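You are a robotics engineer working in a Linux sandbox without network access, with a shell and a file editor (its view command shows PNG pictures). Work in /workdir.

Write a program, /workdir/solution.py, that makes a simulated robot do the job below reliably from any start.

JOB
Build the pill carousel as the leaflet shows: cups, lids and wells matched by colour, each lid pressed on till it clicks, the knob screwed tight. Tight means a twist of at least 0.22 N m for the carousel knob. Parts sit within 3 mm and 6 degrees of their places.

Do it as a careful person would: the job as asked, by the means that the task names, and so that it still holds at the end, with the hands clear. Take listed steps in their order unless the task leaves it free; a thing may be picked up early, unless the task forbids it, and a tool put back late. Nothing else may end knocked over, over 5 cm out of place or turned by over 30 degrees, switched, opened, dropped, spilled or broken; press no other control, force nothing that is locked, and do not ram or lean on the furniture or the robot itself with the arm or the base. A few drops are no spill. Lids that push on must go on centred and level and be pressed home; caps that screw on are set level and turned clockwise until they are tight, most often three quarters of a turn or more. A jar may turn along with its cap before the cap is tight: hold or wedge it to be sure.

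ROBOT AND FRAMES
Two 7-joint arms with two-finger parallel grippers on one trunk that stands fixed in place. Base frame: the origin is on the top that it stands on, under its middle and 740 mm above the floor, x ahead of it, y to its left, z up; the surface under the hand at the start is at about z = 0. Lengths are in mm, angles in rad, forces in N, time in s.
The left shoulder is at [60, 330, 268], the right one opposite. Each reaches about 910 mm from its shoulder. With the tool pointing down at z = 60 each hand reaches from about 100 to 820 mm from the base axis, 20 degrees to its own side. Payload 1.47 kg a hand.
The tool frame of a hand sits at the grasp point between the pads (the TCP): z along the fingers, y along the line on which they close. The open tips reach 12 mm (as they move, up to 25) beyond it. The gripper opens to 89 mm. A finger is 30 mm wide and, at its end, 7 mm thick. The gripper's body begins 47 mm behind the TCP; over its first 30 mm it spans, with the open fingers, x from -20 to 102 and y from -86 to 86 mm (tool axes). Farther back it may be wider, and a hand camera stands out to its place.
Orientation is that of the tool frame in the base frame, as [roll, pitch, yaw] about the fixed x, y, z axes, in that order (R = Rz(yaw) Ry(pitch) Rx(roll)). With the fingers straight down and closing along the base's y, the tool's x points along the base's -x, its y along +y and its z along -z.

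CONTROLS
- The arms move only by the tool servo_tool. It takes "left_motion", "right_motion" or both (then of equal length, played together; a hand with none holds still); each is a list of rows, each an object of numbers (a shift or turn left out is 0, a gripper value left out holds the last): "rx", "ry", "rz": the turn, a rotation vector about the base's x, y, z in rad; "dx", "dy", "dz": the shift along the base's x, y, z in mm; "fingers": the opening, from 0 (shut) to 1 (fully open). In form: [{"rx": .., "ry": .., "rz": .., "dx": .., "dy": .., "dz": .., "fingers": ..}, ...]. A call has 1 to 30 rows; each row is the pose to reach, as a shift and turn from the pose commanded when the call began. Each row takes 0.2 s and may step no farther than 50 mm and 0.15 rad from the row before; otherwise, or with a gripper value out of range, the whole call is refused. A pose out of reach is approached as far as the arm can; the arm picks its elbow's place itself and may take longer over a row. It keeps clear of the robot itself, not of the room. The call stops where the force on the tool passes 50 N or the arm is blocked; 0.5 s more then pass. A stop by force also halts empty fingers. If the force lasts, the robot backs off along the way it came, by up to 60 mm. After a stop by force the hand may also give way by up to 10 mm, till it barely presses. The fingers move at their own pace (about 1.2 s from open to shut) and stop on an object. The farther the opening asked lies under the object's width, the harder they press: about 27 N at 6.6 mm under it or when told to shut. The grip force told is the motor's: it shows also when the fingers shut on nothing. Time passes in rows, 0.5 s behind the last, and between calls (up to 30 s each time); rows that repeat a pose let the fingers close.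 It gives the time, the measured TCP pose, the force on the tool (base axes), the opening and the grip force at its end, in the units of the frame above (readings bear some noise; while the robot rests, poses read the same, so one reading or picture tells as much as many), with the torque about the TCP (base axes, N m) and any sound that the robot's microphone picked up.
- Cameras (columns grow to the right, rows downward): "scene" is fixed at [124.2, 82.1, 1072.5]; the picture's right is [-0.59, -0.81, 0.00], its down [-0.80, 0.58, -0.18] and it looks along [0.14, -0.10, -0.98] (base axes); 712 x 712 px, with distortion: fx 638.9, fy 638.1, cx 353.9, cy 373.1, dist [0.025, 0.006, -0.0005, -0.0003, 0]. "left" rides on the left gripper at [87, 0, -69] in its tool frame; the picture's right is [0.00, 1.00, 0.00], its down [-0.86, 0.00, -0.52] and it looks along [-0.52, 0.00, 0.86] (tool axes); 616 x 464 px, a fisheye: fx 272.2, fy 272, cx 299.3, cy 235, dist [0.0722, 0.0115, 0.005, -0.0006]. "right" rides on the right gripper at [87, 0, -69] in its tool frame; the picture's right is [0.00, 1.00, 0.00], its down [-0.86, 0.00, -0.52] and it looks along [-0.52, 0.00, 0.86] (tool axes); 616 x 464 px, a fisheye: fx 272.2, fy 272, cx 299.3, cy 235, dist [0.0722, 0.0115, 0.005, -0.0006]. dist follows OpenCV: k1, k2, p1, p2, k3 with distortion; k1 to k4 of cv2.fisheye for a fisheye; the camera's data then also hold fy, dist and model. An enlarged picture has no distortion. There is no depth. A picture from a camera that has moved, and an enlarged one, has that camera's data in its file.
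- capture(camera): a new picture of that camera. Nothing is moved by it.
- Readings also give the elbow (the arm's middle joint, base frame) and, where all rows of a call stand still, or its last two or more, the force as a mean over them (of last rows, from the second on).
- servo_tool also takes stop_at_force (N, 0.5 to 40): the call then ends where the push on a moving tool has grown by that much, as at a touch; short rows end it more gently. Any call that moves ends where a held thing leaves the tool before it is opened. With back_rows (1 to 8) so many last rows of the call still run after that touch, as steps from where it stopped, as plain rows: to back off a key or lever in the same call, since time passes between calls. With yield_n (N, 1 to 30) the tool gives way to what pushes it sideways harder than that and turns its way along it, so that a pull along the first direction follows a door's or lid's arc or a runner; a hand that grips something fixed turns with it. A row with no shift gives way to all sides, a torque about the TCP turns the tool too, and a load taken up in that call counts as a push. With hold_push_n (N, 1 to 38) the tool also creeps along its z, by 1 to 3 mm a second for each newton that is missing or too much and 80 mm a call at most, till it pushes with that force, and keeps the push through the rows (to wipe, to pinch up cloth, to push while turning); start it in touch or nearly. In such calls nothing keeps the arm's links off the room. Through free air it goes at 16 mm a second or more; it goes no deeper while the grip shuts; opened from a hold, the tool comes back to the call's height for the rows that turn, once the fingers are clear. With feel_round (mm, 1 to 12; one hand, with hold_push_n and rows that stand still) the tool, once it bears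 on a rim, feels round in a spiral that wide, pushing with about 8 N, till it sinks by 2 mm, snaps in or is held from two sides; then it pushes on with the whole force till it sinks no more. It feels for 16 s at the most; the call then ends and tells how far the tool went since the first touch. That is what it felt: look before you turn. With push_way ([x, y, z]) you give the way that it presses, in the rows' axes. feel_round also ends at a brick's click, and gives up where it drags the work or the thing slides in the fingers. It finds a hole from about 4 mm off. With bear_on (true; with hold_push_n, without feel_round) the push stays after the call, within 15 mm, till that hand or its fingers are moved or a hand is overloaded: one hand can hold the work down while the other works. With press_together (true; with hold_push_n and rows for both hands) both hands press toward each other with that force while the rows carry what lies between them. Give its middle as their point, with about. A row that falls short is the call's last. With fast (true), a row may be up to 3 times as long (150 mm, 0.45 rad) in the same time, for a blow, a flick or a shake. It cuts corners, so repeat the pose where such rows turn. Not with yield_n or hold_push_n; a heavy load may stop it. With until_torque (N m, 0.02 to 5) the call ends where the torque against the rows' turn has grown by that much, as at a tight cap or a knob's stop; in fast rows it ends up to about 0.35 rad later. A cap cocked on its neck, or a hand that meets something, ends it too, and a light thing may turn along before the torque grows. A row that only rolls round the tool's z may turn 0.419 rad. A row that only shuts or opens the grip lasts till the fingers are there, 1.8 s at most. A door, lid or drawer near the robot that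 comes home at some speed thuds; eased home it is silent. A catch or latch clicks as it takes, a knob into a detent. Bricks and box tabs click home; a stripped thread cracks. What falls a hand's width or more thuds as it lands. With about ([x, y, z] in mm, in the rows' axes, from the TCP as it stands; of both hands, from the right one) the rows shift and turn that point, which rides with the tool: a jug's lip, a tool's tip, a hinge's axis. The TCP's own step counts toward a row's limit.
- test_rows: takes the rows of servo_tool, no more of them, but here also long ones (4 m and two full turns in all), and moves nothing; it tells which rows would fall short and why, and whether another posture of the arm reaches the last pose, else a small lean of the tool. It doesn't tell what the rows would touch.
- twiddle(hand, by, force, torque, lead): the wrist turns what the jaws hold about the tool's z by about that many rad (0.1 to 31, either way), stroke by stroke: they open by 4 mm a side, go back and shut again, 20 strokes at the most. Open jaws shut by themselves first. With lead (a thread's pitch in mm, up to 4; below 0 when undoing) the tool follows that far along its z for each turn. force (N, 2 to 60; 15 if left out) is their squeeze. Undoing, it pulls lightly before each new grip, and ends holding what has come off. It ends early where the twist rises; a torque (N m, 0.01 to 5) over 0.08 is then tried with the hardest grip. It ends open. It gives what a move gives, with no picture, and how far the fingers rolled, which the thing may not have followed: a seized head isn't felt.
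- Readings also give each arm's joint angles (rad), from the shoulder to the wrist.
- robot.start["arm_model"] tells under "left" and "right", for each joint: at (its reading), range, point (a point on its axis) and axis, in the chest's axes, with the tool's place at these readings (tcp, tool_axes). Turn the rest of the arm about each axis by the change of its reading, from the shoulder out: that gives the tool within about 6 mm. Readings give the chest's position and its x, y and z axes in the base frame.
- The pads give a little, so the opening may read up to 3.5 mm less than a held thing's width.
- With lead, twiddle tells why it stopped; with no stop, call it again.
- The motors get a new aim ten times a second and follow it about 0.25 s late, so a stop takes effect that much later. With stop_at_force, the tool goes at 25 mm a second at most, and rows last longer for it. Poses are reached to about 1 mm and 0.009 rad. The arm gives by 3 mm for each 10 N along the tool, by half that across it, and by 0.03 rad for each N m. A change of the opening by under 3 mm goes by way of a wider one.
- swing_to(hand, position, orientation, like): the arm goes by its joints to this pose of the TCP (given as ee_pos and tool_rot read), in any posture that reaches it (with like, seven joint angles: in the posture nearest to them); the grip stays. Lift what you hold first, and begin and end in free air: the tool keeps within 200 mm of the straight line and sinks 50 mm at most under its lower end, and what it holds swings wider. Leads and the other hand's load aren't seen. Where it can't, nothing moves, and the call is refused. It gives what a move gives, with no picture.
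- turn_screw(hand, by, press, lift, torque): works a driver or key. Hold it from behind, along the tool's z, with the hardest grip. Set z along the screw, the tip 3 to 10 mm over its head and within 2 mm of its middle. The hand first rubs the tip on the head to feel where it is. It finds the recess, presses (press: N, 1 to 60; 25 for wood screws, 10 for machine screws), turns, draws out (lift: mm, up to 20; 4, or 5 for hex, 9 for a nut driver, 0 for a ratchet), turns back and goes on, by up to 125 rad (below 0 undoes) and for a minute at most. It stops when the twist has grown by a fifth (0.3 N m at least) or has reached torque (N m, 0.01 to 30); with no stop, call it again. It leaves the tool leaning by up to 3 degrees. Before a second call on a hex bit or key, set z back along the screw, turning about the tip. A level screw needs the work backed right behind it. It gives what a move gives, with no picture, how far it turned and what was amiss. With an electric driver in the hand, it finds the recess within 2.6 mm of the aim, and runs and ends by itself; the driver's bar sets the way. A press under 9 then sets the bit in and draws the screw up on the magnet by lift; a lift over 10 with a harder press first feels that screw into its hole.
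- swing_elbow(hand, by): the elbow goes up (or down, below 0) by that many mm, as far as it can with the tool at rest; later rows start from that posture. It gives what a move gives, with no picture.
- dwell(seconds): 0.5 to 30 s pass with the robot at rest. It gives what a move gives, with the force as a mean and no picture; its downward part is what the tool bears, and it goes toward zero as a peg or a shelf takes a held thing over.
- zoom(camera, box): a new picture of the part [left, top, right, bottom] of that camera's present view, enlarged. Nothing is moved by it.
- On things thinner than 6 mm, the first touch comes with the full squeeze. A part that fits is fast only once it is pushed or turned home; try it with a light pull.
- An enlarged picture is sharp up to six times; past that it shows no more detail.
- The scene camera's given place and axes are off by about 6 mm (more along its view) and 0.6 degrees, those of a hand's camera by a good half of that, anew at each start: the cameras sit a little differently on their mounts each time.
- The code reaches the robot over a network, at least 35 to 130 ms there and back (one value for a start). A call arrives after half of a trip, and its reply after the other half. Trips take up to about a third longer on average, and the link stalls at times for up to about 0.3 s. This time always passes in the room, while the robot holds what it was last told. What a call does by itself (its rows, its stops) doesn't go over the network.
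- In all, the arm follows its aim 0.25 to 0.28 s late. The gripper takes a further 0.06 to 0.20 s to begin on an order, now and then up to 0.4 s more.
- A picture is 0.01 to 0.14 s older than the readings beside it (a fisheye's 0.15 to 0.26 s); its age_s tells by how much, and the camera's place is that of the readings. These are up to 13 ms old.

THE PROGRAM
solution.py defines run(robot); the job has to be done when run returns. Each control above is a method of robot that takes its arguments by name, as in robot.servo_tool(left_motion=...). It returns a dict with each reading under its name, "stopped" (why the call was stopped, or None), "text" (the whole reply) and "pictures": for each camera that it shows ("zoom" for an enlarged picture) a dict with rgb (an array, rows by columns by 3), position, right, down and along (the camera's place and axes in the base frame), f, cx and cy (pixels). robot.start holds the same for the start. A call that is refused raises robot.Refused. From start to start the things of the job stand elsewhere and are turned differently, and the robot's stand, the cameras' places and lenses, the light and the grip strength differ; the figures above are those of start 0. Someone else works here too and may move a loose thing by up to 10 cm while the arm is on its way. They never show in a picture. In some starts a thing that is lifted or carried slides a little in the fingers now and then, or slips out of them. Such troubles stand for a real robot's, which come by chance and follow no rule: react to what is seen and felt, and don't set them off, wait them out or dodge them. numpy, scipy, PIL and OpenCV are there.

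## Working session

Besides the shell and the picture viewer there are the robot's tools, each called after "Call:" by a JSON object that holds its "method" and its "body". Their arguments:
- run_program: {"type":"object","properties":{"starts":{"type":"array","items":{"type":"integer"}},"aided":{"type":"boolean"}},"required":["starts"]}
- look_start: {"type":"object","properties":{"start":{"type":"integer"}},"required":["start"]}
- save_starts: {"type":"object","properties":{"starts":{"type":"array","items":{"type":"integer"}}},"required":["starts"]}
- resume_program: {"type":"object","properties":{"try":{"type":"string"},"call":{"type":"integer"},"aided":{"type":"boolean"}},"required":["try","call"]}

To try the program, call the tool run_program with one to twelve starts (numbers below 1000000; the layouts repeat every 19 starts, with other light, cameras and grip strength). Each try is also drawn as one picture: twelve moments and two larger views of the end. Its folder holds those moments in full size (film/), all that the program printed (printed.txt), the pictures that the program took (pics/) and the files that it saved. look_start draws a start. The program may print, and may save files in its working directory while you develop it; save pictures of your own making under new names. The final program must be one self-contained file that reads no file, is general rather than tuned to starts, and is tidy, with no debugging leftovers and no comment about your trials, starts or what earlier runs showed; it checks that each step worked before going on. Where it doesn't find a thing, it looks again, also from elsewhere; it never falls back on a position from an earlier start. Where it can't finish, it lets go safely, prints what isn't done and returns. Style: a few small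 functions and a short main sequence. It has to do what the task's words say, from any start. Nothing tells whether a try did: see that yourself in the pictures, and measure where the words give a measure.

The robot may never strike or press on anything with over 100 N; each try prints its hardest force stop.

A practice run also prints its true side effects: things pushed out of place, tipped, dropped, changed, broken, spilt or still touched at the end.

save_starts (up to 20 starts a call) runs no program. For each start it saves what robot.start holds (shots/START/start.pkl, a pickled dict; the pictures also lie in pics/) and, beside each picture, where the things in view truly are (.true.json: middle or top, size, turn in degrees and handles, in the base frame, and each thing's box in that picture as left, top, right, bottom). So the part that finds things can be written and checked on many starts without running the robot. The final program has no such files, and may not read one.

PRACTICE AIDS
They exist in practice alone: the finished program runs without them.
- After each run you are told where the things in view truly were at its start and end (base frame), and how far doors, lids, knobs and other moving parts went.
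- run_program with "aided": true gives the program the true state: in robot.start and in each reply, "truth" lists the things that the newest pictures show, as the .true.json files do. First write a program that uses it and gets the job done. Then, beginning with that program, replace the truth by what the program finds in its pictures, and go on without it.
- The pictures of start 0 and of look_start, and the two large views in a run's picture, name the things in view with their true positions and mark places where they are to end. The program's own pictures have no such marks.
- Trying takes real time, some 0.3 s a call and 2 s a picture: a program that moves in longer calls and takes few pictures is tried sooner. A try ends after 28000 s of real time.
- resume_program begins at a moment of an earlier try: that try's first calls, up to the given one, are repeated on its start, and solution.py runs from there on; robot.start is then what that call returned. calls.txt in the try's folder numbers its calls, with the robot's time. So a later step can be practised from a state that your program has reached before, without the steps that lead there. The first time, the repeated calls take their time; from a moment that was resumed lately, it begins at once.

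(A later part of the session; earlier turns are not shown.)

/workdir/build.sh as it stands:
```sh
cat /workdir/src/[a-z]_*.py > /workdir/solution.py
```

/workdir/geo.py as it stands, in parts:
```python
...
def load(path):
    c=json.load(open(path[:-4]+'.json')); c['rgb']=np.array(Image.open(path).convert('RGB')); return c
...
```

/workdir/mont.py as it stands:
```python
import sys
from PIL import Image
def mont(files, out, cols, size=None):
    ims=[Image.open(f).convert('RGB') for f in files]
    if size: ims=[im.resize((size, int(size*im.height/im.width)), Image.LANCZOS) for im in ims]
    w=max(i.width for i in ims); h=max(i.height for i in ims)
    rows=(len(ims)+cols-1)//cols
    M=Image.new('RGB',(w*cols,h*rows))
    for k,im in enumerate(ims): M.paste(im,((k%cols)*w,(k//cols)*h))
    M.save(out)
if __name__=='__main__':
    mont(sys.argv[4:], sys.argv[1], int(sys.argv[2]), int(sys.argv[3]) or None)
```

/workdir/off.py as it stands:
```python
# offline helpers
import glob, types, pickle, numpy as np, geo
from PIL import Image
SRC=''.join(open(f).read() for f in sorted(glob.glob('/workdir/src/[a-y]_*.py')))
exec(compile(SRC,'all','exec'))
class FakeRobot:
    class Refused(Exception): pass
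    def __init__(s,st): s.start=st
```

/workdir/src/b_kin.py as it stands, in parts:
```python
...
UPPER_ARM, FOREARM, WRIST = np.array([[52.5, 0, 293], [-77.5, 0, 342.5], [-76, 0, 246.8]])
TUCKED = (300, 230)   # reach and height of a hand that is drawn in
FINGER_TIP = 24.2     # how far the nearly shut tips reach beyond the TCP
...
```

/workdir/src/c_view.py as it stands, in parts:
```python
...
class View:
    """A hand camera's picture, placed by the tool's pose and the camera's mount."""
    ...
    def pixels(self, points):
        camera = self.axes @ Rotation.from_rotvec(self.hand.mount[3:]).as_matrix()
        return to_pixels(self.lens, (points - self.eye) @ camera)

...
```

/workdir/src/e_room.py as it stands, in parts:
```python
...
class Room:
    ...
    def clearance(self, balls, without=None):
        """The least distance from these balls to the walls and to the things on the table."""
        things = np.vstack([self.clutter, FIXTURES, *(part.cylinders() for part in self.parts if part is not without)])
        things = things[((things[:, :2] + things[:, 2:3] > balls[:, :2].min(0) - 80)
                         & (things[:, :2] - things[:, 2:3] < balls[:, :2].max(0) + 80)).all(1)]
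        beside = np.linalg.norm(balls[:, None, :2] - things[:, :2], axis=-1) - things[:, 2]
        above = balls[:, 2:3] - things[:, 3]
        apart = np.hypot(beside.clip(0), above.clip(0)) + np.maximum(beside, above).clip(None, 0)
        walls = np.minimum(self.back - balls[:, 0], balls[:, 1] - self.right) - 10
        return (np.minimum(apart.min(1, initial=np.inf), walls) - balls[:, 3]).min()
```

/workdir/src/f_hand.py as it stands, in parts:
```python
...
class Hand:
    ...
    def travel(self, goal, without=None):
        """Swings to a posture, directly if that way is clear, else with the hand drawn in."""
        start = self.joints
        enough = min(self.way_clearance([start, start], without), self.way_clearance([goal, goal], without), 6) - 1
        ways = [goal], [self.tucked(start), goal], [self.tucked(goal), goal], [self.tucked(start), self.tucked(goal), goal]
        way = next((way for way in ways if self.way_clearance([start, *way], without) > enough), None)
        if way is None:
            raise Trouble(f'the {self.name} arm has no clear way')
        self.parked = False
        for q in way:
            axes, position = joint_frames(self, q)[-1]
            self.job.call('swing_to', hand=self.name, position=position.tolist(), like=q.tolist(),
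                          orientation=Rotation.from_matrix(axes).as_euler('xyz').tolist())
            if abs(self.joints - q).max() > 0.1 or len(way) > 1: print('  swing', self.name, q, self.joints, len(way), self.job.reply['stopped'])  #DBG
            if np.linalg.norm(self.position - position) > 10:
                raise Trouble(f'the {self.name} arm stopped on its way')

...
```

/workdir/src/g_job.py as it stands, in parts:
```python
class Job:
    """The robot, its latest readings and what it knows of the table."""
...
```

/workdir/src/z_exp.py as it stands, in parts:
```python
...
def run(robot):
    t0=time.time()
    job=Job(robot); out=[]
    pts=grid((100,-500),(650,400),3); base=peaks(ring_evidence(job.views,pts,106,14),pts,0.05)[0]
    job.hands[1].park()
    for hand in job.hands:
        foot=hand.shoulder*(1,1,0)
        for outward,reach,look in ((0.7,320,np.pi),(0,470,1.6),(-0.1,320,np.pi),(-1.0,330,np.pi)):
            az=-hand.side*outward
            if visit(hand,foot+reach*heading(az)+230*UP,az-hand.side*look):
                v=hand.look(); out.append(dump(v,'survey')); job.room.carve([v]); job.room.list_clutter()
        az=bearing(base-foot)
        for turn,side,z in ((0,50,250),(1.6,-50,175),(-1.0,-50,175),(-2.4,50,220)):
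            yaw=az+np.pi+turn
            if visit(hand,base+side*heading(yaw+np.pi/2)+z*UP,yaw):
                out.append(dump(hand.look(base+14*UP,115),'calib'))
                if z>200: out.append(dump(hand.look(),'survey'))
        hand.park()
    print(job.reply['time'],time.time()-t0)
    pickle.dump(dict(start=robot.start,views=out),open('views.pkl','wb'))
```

View /workdir/runs/011_start7/film.png

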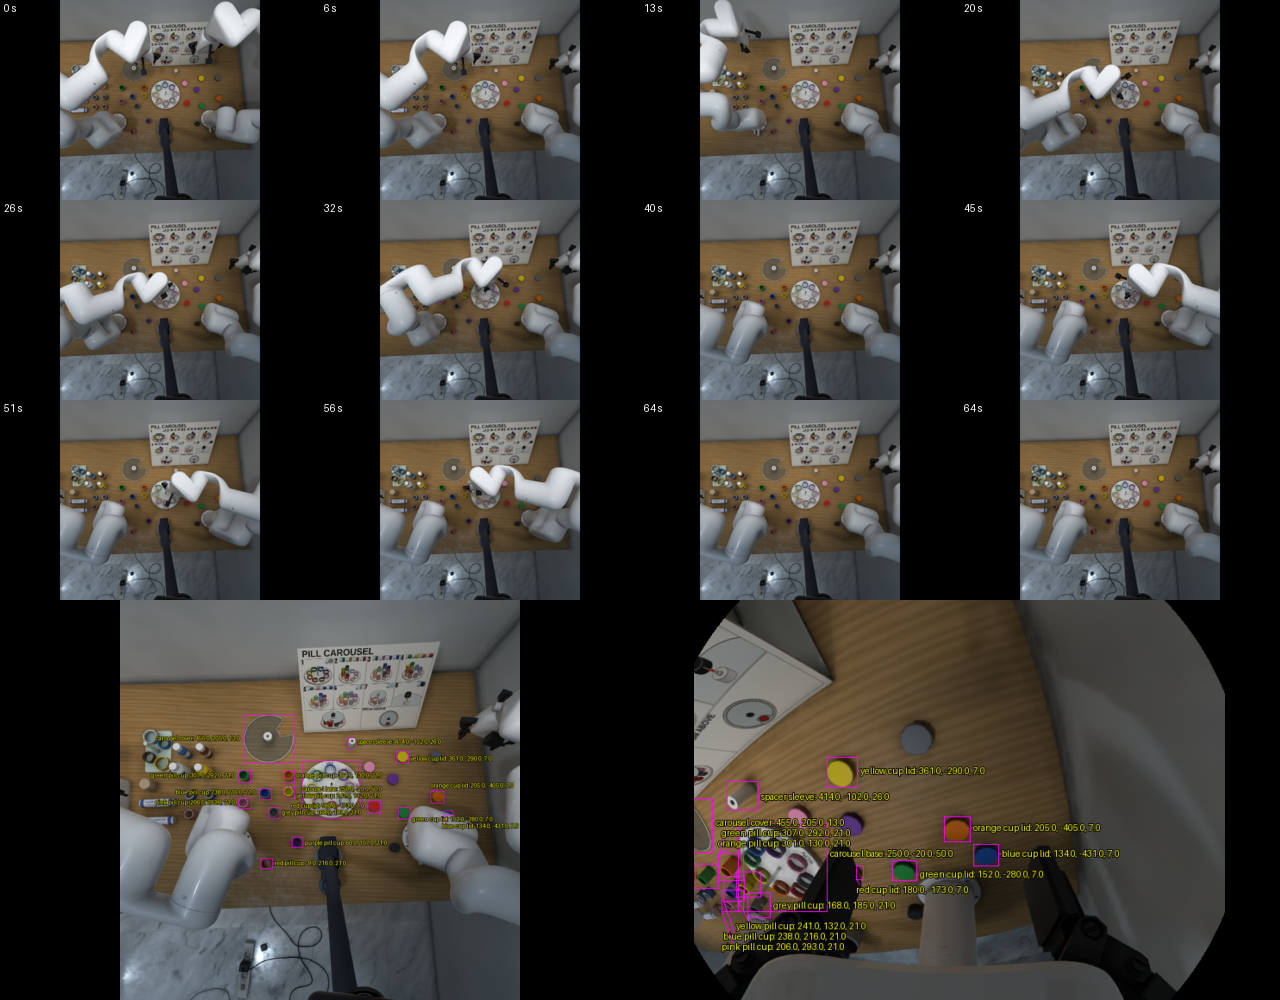

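```bash
cd /workdir && sed -i 's/balls\[:, 1\] - self.right) - 10/balls[:, 1] - self.right)/' src/e_room.py && sed -i 's/without), 6) - 1$/without), 9) - 4/' src/f_hand.py && sed -i 's/TUCKED = (300, 230)/TUCKED = (335, 210)/' src/b_kin.py && sed -i 's/if abs(self.joints - q).max() > 0.1 or len(way) > 1:/if abs(self.joints - q).max() > 0.2:/' src/f_hand.py && sed -i 's/((0.7,320,np.pi),(0,470,1.6),(-0.1,320,np.pi),(-1.0,330,np.pi))/((0.6,335,np.pi),(0,420,1.6),(-0.1,335,np.pi),(-1.0,335,np.pi))/; s/+230\*UP/+210*UP/' src/z_exp.py && sh build.sh
```

```text
(no output)
```

Call:
{"method": "run_program", "body": {"starts": [11,3,4,17,12,16]}}

```text
start 11: the program ran to its end; ended at 72 s after 52 calls; force stops 0; side effects: none; picture: runs/012_start11/film.png
truly, at the start (base frame, mm): carousel base middle [351.0, 34.0, 50.0], turned -92.0 degrees; red pill cup middle [237.0, 373.0, 21.0], turned 60.0 degrees; orange pill cup middle [330.0, 321.0, 21.0], turned -114.0 degrees; yellow pill cup middle [202.0, 117.0, 21.0], turned -60.0 degrees; green pill cup middle [384.0, 228.0, 21.0], turned -127.0 degrees; blue pill cup middle [410.0, 290.0, 21.0], turned 76.0 degrees; purple pill cup middle [191.0, 235.0, 21.0], turned 37.0 degrees; pink pill cup middle [393.0, 366.0, 21.0], turned 87.0 degrees; grey pill cup middle [285.0, 197.0, 21.0], turned 134.0 degrees; spacer sleeve middle [519.0, 60.0, 26.0], turned 109.0 degrees; carousel cover middle [560.0, 301.0, 13.0], turned -100.0 degrees; red cup lid middle [352.0, -127.0, 7.0], turned 114.0 degrees; orange cup lid middle [336.0, -306.0, 7.0], turned -99.0 degrees; yellow cup lid middle [519.0, -173.0, 7.0], turned 89.0 degrees; green cup lid middle [192.0, -19.0, 7.0], turned -117.0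 degrees; blue cup lid middle [256.0, -268.0, 7.0], turned -124.0 degrees
truly, at the end (base frame, mm): carousel base middle [351.0, 34.0, 50.0], turned -92.0 degrees; red pill cup middle [237.0, 373.0, 21.0], turned 60.0 degrees; orange pill cup middle [330.0, 321.0, 21.0], turned -114.0 degrees; yellow pill cup middle [202.0, 117.0, 21.0], turned -60.0 degrees; green pill cup middle [384.0, 228.0, 21.0], turned -127.0 degrees; blue pill cup middle [410.0, 290.0, 21.0], turned 76.0 degrees; purple pill cup middle [191.0, 235.0, 21.0], turned 37.0 degrees; pink pill cup middle [393.0, 366.0, 21.0], turned 87.0 degrees; grey pill cup middle [285.0, 197.0, 21.0], turned 134.0 degrees; spacer sleeve middle [519.0, 60.0, 26.0], turned 109.0 degrees; carousel cover middle [560.0, 301.0, 13.0], turned -100.0 degrees; red cup lid middle [352.0, -127.0, 7.0], turned 114.0 degrees; orange cup lid middle [336.0, -306.0, 7.0], turned -99.0 degrees; yellow cup lid middle [519.0, -173.0, 7.0], turned 89.0 degrees; green cup lid middle [192.0, -19.0, 7.0], turned -117.0 degrees; blue cup lid middle [256.0, -268.0, 7.0], turned -124.0 degrees
skip right [ 336.49 -519.16  210.  ] -3.741592653589793
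71.6 47.68038606643677

start 3: the program ran to its end; ended at 69 s after 55 calls; force stops 0; side effects: none; picture: runs/012_start3/film.png
truly, at the start (base frame, mm): carousel base middle [360.0, -63.0, 50.0], turned -88.0 degrees; red pill cup middle [238.0, 236.0, 21.0], turned -1.0 degrees; orange pill cup middle [441.0, 118.0, 21.0], turned -146.0 degrees; yellow pill cup middle [352.0, 91.0, 21.0], turned 137.0 degrees; green pill cup middle [453.0, 267.0, 21.0], turned -168.0 degrees; blue pill cup middle [331.0, 152.0, 21.0], turned -70.0 degrees; purple pill cup middle [173.0, -28.0, 21.0], turned -82.0 degrees; pink pill cup middle [413.0, 189.0, 21.0], turned 17.0 degrees; grey pill cup middle [240.0, 112.0, 21.0], turned -171.0 degrees; spacer sleeve middle [99.0, 45.0, 26.0], turned 3.0 degrees; carousel cover middle [643.0, 156.0, 13.0], turned 44.0 degrees; red cup lid middle [312.0, -210.0, 7.0], turned -86.0 degrees; orange cup lid middle [377.0, -388.0, 7.0], turned -79.0 degrees; yellow cup lid middle [516.0, -240.0, 7.0], turned -93.0 degrees; green cup lid middle [187.0, -171.0, 7.0], turned 54.0 degrees; blue cup lid middle [118.0, -439.0, 7.0], turned -44.0 degrees
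truly, at the end (base frame, mm): carousel base middle [360.0, -63.0, 50.0], turned -88.0 degrees; red pill cup middle [238.0, 236.0, 21.0], turned -1.0 degrees; orange pill cup middle [441.0, 118.0, 21.0], turned -146.0 degrees; yellow pill cup middle [352.0, 91.0, 21.0], turned 137.0 degrees; green pill cup middle [453.0, 267.0, 21.0], turned -168.0 degrees; blue pill cup middle [331.0, 152.0, 21.0], turned -70.0 degrees; purple pill cup middle [173.0, -28.0, 21.0], turned -82.0 degrees; pink pill cup middle [413.0, 189.0, 21.0], turned 17.0 degrees; grey pill cup middle [240.0, 112.0, 21.0], turned -171.0 degrees; spacer sleeve middle [99.0, 45.0, 26.0], turned 3.0 degrees; carousel cover middle [643.0, 156.0, 13.0], turned 44.0 degrees; red cup lid middle [312.0, -210.0, 7.0], turned -86.0 degrees; orange cup lid middle [377.0, -388.0, 7.0], turned -79.0 degrees; yellow cup lid middle [516.0, -240.0, 7.0], turned -93.0 degrees; green cup lid middle [187.0, -171.0, 7.0], turned 54.0 degrees; blue cup lid middle [118.0, -439.0, 7.0], turned -44.0 degrees
69.2 48.61941456794739

start 4: the program ran to its end; ended at 68 s after 52 calls; force stops 0; side effects: none; picture: runs/012_start4/film.png
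truly, at the start (base frame, mm): carousel base middle [381.0, 36.0, 50.0], turned -91.0 degrees; red pill cup middle [147.0, 409.0, 21.0], turned 29.0 degrees; orange pill cup middle [462.0, 232.0, 21.0], turned 86.0 degrees; yellow pill cup middle [291.0, 194.0, 21.0], turned -107.0 degrees; green pill cup middle [403.0, 336.0, 21.0], turned -36.0 degrees; blue pill cup middle [387.0, 265.0, 21.0], turned -96.0 degrees; purple pill cup middle [226.0, 152.0, 21.0], turned -121.0 degrees; pink pill cup middle [305.0, 387.0, 21.0], turned -21.0 degrees; grey pill cup middle [185.0, 302.0, 21.0], turned -153.0 degrees; spacer sleeve middle [470.0, 421.0, 26.0], turned 118.0 degrees; carousel cover middle [641.0, 288.0, 13.0], turned 46.0 degrees; red cup lid middle [356.0, -127.0, 7.0], turned -122.0 degrees; orange cup lid middle [334.0, -319.0, 7.0], turned 117.0 degrees; yellow cup lid middle [450.0, -197.0, 7.0], turned -103.0 degrees; green cup lid middle [162.0, -49.0, 7.0], turned -167.0 degrees; blue cup lid middle [189.0, -351.0, 7.0], turned 149.0 degrees
truly, at the end (base frame, mm): carousel base middle [381.0, 36.0, 50.0], turned -91.0 degrees; red pill cup middle [147.0, 409.0, 21.0], turned 29.0 degrees; orange pill cup middle [462.0, 232.0, 21.0], turned 86.0 degrees; yellow pill cup middle [291.0, 194.0, 21.0], turned -107.0 degrees; green pill cup middle [403.0, 336.0, 21.0], turned -36.0 degrees; blue pill cup middle [387.0, 265.0, 21.0], turned -96.0 degrees; purple pill cup middle [226.0, 152.0, 21.0], turned -121.0 degrees; pink pill cup middle [305.0, 387.0, 21.0], turned -21.0 degrees; grey pill cup middle [185.0, 302.0, 21.0], turned -153.0 degrees; spacer sleeve middle [470.0, 421.0, 26.0], turned 118.0 degrees; carousel cover middle [641.0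, 288.0, 13.0], turned 46.0 degrees; red cup lid middle [356.0, -127.0, 7.0], turned -122.0 degrees; orange cup lid middle [334.0, -319.0, 7.0], turned 117.0 degrees; yellow cup lid middle [450.0, -197.0, 7.0], turned -103.0 degrees; green cup lid middle [162.0, -49.0, 7.0], turned -167.0 degrees; blue cup lid middle [189.0, -351.0, 7.0], turned 149.0 degrees
skip right [ 336.49 -519.16  210.  ] -3.741592653589793
67.6 46.96045279502869

start 17: the program crashed; ended at 35 s after 26 calls; force stops 2, the hardest at 50 N; side effects: none; picture: runs/012_start17/film.png
truly, at the start (base frame, mm): carousel base middle [333.0, -258.0, 50.0], turned -88.0 degrees; red pill cup middle [137.0, 45.0, 21.0], turned -140.0 degrees; orange pill cup middle [437.0, -8.0, 21.0], turned 138.0 degrees; yellow pill cup middle [319.0, -97.0, 21.0], turned -85.0 degrees; green pill cup middle [370.0, 106.0, 21.0], turned -137.0 degrees; blue pill cup middle [315.0, -24.0, 21.0], turned -141.0 degrees; purple pill cup middle [145.0, -189.0, 21.0], turned -121.0 degrees; pink pill cup middle [407.0, -72.0, 21.0], turned -179.0 degrees; grey pill cup middle [208.0, -27.0, 21.0], turned -26.0 degrees; spacer sleeve middle [419.0, -404.0, 26.0], turned 54.0 degrees; carousel cover middle [616.0, 16.0, 13.0], turned 145.0 degrees; red cup lid middle [360.0, -423.0, 7.0], turned -102.0 degrees; orange cup lid middle [356.0, -585.0, 7.0], turned -71.0 degrees; yellow cup lid middle [463.0, -529.0, 7.0], turned 107.0 degrees; green cup lid middle [292.0, -435.0, 7.0], turned 155.0 degrees; blue cup lid middle [139.0, -561.0, 7.0], turned -153.0 degrees
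truly, at the end (base frame, mm): carousel base middle [333.0, -258.0, 50.0], turned -88.0 degrees; red pill cup middle [137.0, 45.0, 21.0], turned -140.0 degrees; orange pill cup middle [437.0, -8.0, 21.0], turned 138.0 degrees; yellow pill cup middle [319.0, -97.0, 21.0], turned -85.0 degrees; green pill cup middle [370.0, 106.0, 21.0], turned -137.0 degrees; blue pill cup middle [315.0, -24.0, 21.0], turned -141.0 degrees; purple pill cup middle [145.0, -189.0, 21.0], turned -121.0 degrees; pink pill cup middle [407.0, -72.0, 21.0], turned -179.0 degrees; grey pill cup middle [208.0, -27.0, 21.0], turned -26.0 degrees; spacer sleeve middle [419.0, -404.0, 26.0], turned 54.0 degrees; carousel cover middle [616.0, 16.0, 13.0], turned 145.0 degrees; red cup lid middle [360.0, -423.0, 7.0], turned -102.0 degrees; orange cup lid middle [356.0, -585.0, 7.0], turned -71.0 degrees; yellow cup lid middle [463.0, -529.0, 7.0], turned 107.0 degrees; green cup lid middle [292.0, -435.0, 7.0], turned 155.0 degrees; blue cup lid middle [139.0, -561.0, 7.0], turned -153.0 degrees
  swing left [-0.   -0.14  0.    2.25  0.    1.03 -1.54] [-0.44 -0.39 -0.04  2.47 -0.01  1.06 -0.29] 1 stopped (left hand): the force on the tool passed its limit at 50 N (the readings are from after the stop); the commanded pose is now the measured one
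trouble the left arm stopped on its way [480. 330. 210.]
  swing left [-1.2  -0.44 -0.    2.52 -0.    1.06 -0.  ] [-0.48 -0.22  0.06  2.25 -0.    1.3  -0.38] 1 stopped (left hand): the force on the tool passed its limit at 50 N (the readings are from after the stop); the commanded pose is now the measured one
Traceback (most recent call last):
  File "solution.py", line 401, in run
    hand.park()
    ~~~~~~~~~^^
  File "solution.py", line 337, in park
    self.travel(q)
    ~~~~~~~~~~~^^^
  File "solution.py", line 329, in travel
    raise Trouble(f'the {self.name} arm stopped on its way')
<run_path>.Trouble: the left arm stopped on its way

start 12: the program ran to its end; ended at 69 s after 55 calls; force stops 0; side effects: none; picture: runs/012_start12/film.png
truly, at the start (base frame, mm): carousel base middle [317.0, -178.0, 50.0], turned -92.0 degrees; red pill cup middle [401.0, 108.0, 21.0], turned -163.0 degrees; orange pill cup middle [465.0, 0.0, 21.0], turned 1.0 degrees; yellow pill cup middle [391.0, 42.0, 21.0], turned 11.0 degrees; green pill cup middle [506.0, 133.0, 21.0], turned 102.0 degrees; blue pill cup middle [326.0, 161.0, 21.0], turned 99.0 degrees; purple pill cup middle [205.0, -19.0, 21.0], turned 95.0 degrees; pink pill cup middle [503.0, 196.0, 21.0], turned -93.0 degrees; grey pill cup middle [282.0, 89.0, 21.0], turned -153.0 degrees; spacer sleeve middle [229.0, 167.0, 26.0], turned -172.0 degrees; carousel cover middle [653.0, 74.0, 13.0], turned -103.0 degrees; red cup lid middle [392.0, -330.0, 7.0], turned -81.0 degrees; orange cup lid middle [390.0, -557.0, 7.0], turned -9.0 degrees; yellow cup lid middle [517.0, -425.0, 7.0], turned -89.0 degrees; green cup lid middle [253.0, -331.0, 7.0], turned -101.0 degrees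; blue cup lid middle [184.0, -415.0, 7.0], turned -51.0 degrees
truly, at the end (base frame, mm): carousel base middle [317.0, -178.0, 50.0], turned -92.0 degrees; red pill cup middle [401.0, 108.0, 21.0], turned -163.0 degrees; orange pill cup middle [465.0, 0.0, 21.0], turned 1.0 degrees; yellow pill cup middle [391.0, 42.0, 21.0], turned 11.0 degrees; green pill cup middle [506.0, 133.0, 21.0], turned 102.0 degrees; blue pill cup middle [326.0, 161.0, 21.0], turned 99.0 degrees; purple pill cup middle [205.0, -19.0, 21.0], turned 95.0 degrees; pink pill cup middle [503.0, 196.0, 21.0], turned -93.0 degrees; grey pill cup middle [282.0, 89.0, 21.0], turned -153.0 degrees; spacer sleeve middle [229.0, 167.0, 26.0], turned -172.0 degrees; carousel cover middle [653.0, 74.0, 13.0], turned -103.0 degrees; red cup lid middle [392.0, -330.0, 7.0], turned -81.0 degrees; orange cup lid middle [390.0, -557.0, 7.0], turned -9.0 degrees; yellow cup lid middle [517.0, -425.0, 7.0], turned -89.0 degrees; green cup lid middle [253.0, -331.0, 7.0], turned -101.0 degrees; blue cup lid middle [184.0, -415.0, 7.0], turned -51.0 degrees
69.2 46.060030698776245

start 16: the program ran to its end; ended at 70 s after 52 calls; force stops 0; side effects: none; picture: runs/012_start16/film.png
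truly, at the start (base frame, mm): carousel base middle [293.0, -30.0, 50.0], turned -90.0 degrees; red pill cup middle [166.0, 315.0, 21.0], turned -54.0 degrees; orange pill cup middle [331.0, 137.0, 21.0], turned 139.0 degrees; yellow pill cup middle [273.0, 124.0, 21.0], turned -84.0 degrees; green pill cup middle [442.0, 270.0, 21.0], turned -113.0 degrees; blue pill cup middle [321.0, 232.0, 21.0], turned -106.0 degrees; purple pill cup middle [179.0, 136.0, 21.0], turned 150.0 degrees; pink pill cup middle [262.0, 305.0, 21.0], turned 76.0 degrees; grey pill cup middle [166.0, 251.0, 21.0], turned 95.0 degrees; spacer sleeve middle [459.0, 104.0, 26.0], turned -176.0 degrees; carousel cover middle [595.0, 262.0, 13.0], turned -9.0 degrees; red cup lid middle [220.0, -199.0, 7.0], turned -19.0 degrees; orange cup lid middle [295.0, -317.0, 7.0], turned -93.0 degrees; yellow cup lid middle [362.0, -300.0, 7.0], turned -57.0 degrees; green cup lid middle [123.0, -198.0, 7.0], turned 152.0 degrees; blue cup lid middle [174.0, -434.0, 7.0], turned 8.0 degrees
truly, at the end (base frame, mm): carousel base middle [293.0, -30.0, 50.0], turned -90.0 degrees; red pill cup middle [166.0, 315.0, 21.0], turned -54.0 degrees; orange pill cup middle [331.0, 137.0, 21.0], turned 139.0 degrees; yellow pill cup middle [273.0, 124.0, 21.0], turned -84.0 degrees; green pill cup middle [442.0, 270.0, 21.0], turned -113.0 degrees; blue pill cup middle [321.0, 232.0, 21.0], turned -106.0 degrees; purple pill cup middle [179.0, 136.0, 21.0], turned 150.0 degrees; pink pill cup middle [262.0, 305.0, 21.0], turned 76.0 degrees; grey pill cup middle [166.0, 251.0, 21.0], turned 95.0 degrees; spacer sleeve middle [459.0, 104.0, 26.0], turned -176.0 degrees; carousel cover middle [595.0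, 262.0, 13.0], turned -9.0 degrees; red cup lid middle [220.0, -199.0, 7.0], turned -19.0 degrees; orange cup lid middle [295.0, -317.0, 7.0], turned -93.0 degrees; yellow cup lid middle [362.0, -300.0, 7.0], turned -57.0 degrees; green cup lid middle [123.0, -198.0, 7.0], turned 152.0 degrees; blue cup lid middle [174.0, -434.0, 7.0], turned 8.0 degrees
skip right [ 336.49 -519.16  210.  ] -3.741592653589793
70.3 46.28929567337036
```

```bash
cd /workdir && ls runs/012_start17/film runs/012_start17/pics | grep -v json | tr '\n' ' '; head -12 runs/012_start17/calls.txt; python mont.py v/a.png 3 0 runs/012_start17/pics/00[0-9]_left.png runs/012_start17/film/*[1-3].png
```

```text
runs/012_start17/film: 00_0s.png 01_6s.png 02_6s.png 03_12s.png 04_18s.png 05_18s.png 06_23s.png 07_23s.png 08_28s.png 09_35s.png 10_35s.png 11_35s.png  runs/012_start17/pics: 000_left.png 000_right.png 000_scene.png 005_left.png 010_left.png 013_left.png 017_zoom.png 018_left.png 022_zoom.png 026_zoom.png 029_zoom.png 030_left.png 1 2.8 s swing_to
2 6.2 s swing_to
3 7.3 s dwell
4 7.5 s capture
5 9.0 s swing_to
6 10.5 s swing_to
7 11.6 s dwell
8 11.7 s capture
9 13.8 s swing_to
10 14.9 s dwell
11 15.0 s capture
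12 17.8 s swing_toTraceback (most recent call last):
  File "/workdir/mont.py", line 12, in <module>
    mont(sys.argv[4:], sys.argv[1], int(sys.argv[2]), int(sys.argv[3]) or None)
    ~~~~^^^^^^^^^^^^^^^^^^^^^^^^^^^^^^^^^^^^^^^^^^^^^^^^^^^^^^^^^^^^^^^^^^^^^^^
  File "/workdir/mont.py", line 4, in mont
    ims=[Image.open(f).convert('RGB') for f in files]
         ~~~~~~~~~~^^^
    fp = builtins.open(filename, "rb")
FileNotFoundError: [Errno 2] No such file or directory: 'runs/012_start17/film/*[1-3].png'
```

View /workdir/v/a.png

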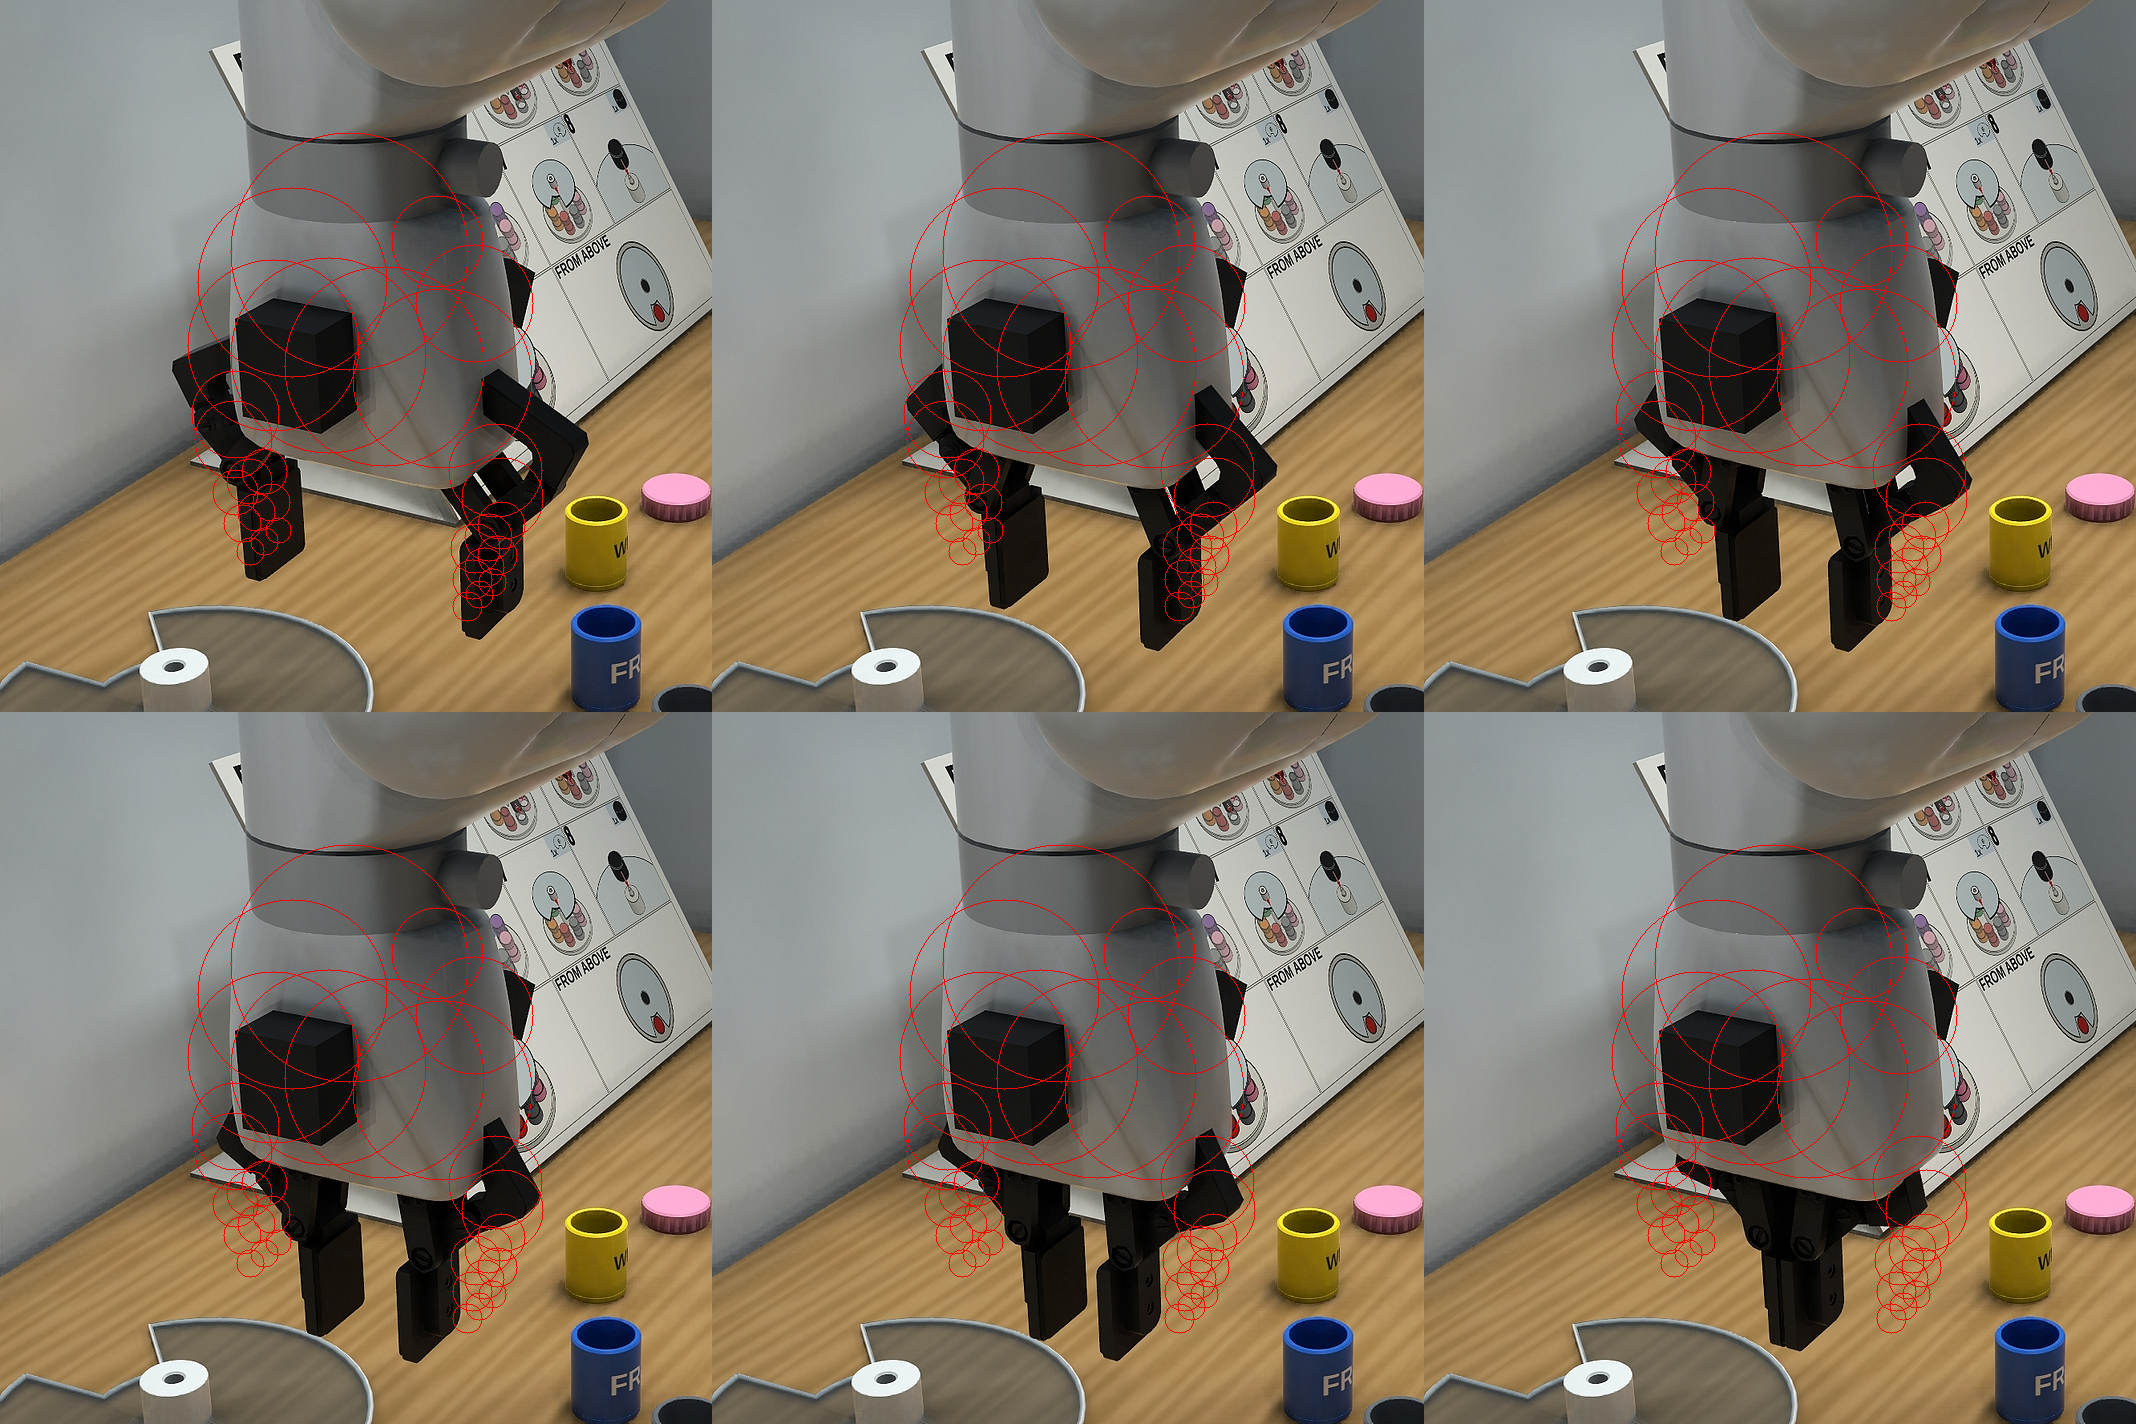

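```bash
cd /workdir && python mont.py v/b.png 2 0 runs/012_start17/pics/005_left.png runs/012_start17/film/10_35s.png
```

```text
(no output)
```

View /workdir/v/b.png

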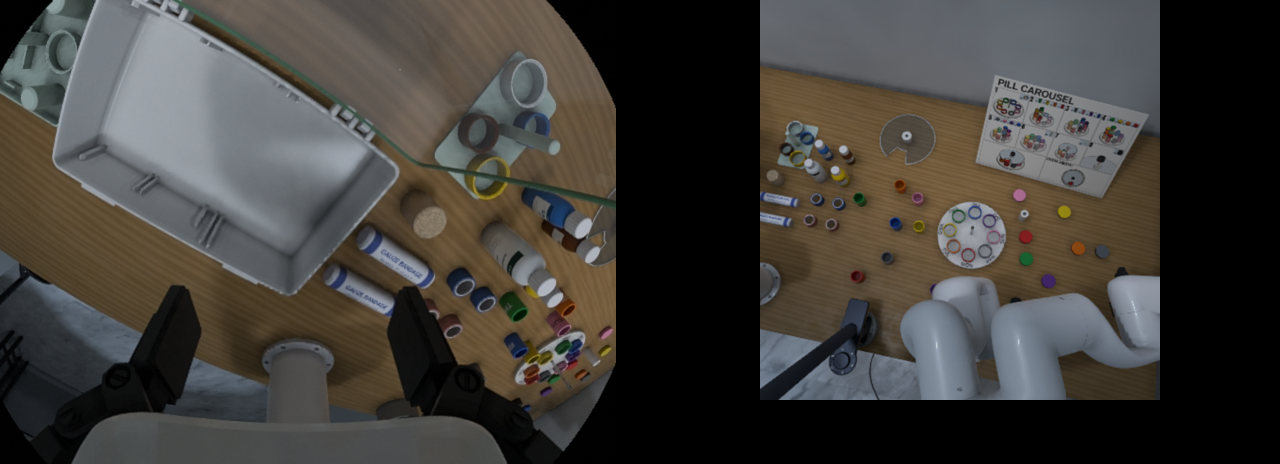

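```bash
cd /workdir && cat >> off.py <<'E'
def load_run(path):
    D=pickle.load(open(path+'/views.pkl','rb')); job=Job(FakeRobot(D['start'])); H={h.name:h for h in job.hands}; V=[]
    for d in D['views']:
        v=View(H[d['hand']],d['lens']); v.tcp,v.axes,v.gap,v.tag=d['tcp'],d['axes'],d['gap'],d['tag']; V.append(v)
    return job,V
def save(ims,cols,name='v/a.png',scale=1):
    ims=[np.clip(i,0,255).astype(np.uint8) for i in ims]; h=max(i.shape[0] for i in ims); w=max(i.shape[1] for i in ims)
    M=np.zeros((h*((len(ims)+cols-1)//cols),w*cols,3),np.uint8)
    for k,i in enumerate(ims): M[k//cols*h:k//cols*h+i.shape[0],k%cols*w:k%cols*w+i.shape[1]]=i if i.ndim==3 else i[...,None]
    Image.fromarray(cv2.resize(M,None,fx=scale,fy=scale,interpolation=cv2.INTER_AREA)).save(name)
E
python - <<'E'
from off import *
job,V=load_run('runs/012_start12')
S=[v for v in V if v.tag=='survey' and v.hand.name=='left']
for v in S: print(v.eye, v.axes[:,0])
save([v.lens['rgb']*1.3 for v in S[:3]+[job.views[0]]],2)
E
```

```text
[407.75 568.58 280.2 ] [0.83 0.56 0.  ]
[483.44 242.72 279.83] [ 0.03 -1.   -0.  ]
[479.88 289.2  280.3 ] [ 1.  -0.1  0. ]
[287.78 -23.92 279.87] [ 0.54 -0.84  0.  ]
[ 310.36 -281.36  320.17] [ 0.44 -0.9   0.  ]
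[ 252.93 -104.91  290.17] [-0.93  0.36  0.  ]
```

View /workdir/v/a.png

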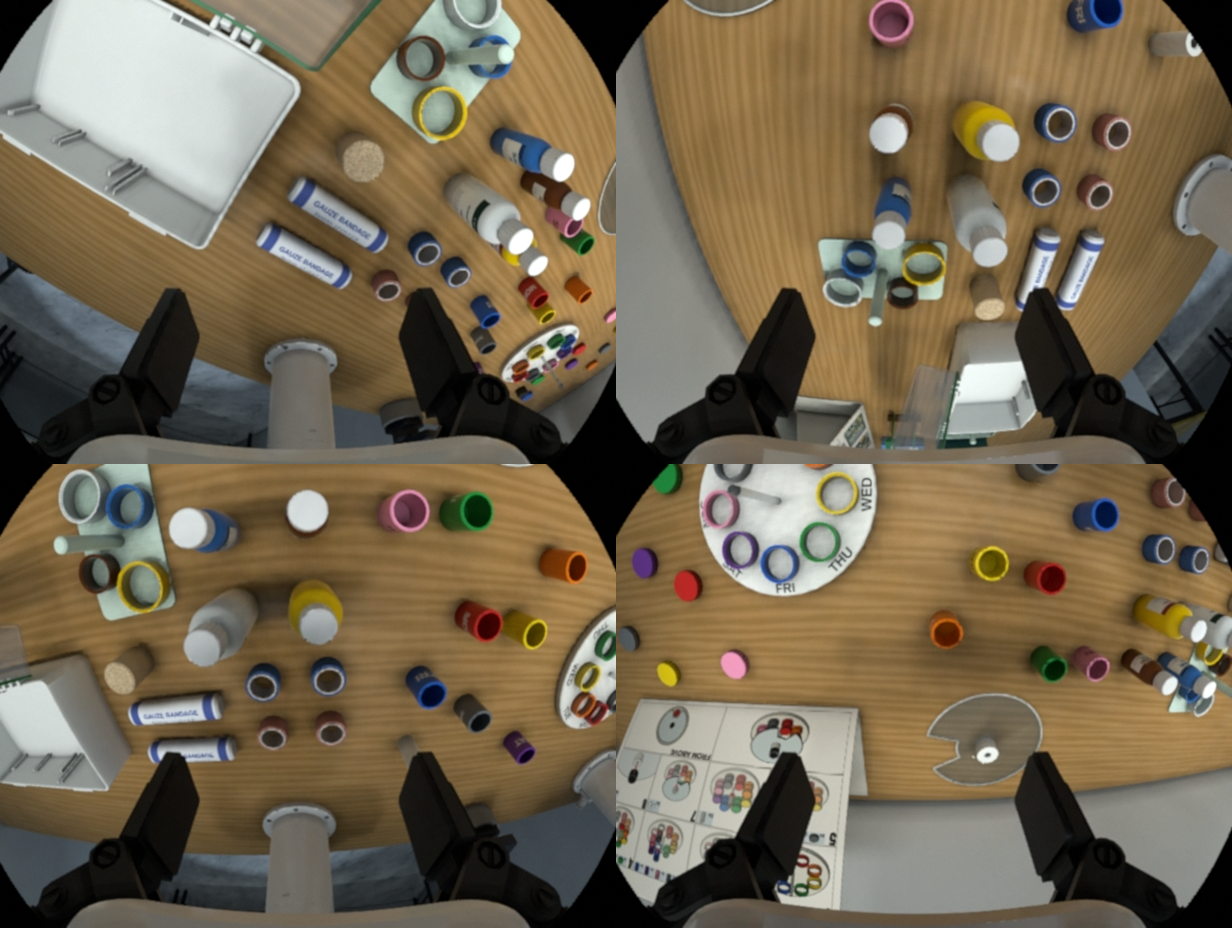

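```bash
cd /workdir && python - <<'E'
from off import *
job,V=load_run('runs/012_start12')
S=[v for v in V if v.tag=='survey' and v.hand.name=='left']
def tri(obs): 
    r=least_squares(lambda p:np.concatenate([S[i].pixels(p)-u for i,u in obs]),[400,500,100.]); return r.x,abs(r.fun).max()
print('lid top corner',tri([(1,(304,367)),(2,(19,164))]))
print('box corner far',tri([(0,(298,88)),(1,(346,362)),(2,(47,213))]))
print('box corner near',tri([(0,(206,246)),(2,(108,324))]))
print('white bottle',tri([(0,(519,238)),(1,(374,249)),(2,(203,184))]))
print('yellow bottle',tri([(0,(535,264)),(1,(384,143)),(2,(318,160))]))
print('stick',tri([(0,(506,54)),(1,(260,319)),(2,(60,81))]))
print('brown',tri([(0,(577,207)),(1,(272,133)),(2,(307,47))]))
E
```

```text
lid top corner (array([469.18, 548.29,  93.25]), np.float64(0.3119130486301742))
box corner far (array([407.01, 567.91,  72.43]), np.float64(2.8743328343077508))
box corner near (array([250.57, 564.3 ,  80.89]), np.float64(0.7521138780501815))
white bottle (array([426.37, 355.57, 116.01]), np.float64(3.215815452484833))
yellow bottle (array([426.49, 279.5 ,  97.1 ]), np.float64(2.4684787563183477))
stick (array([520.39, 466.35,  90.19]), np.float64(2.8528267121448607))
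brown (array([502.89, 279.39,  84.58]), np.float64(2.731757722407451))
```

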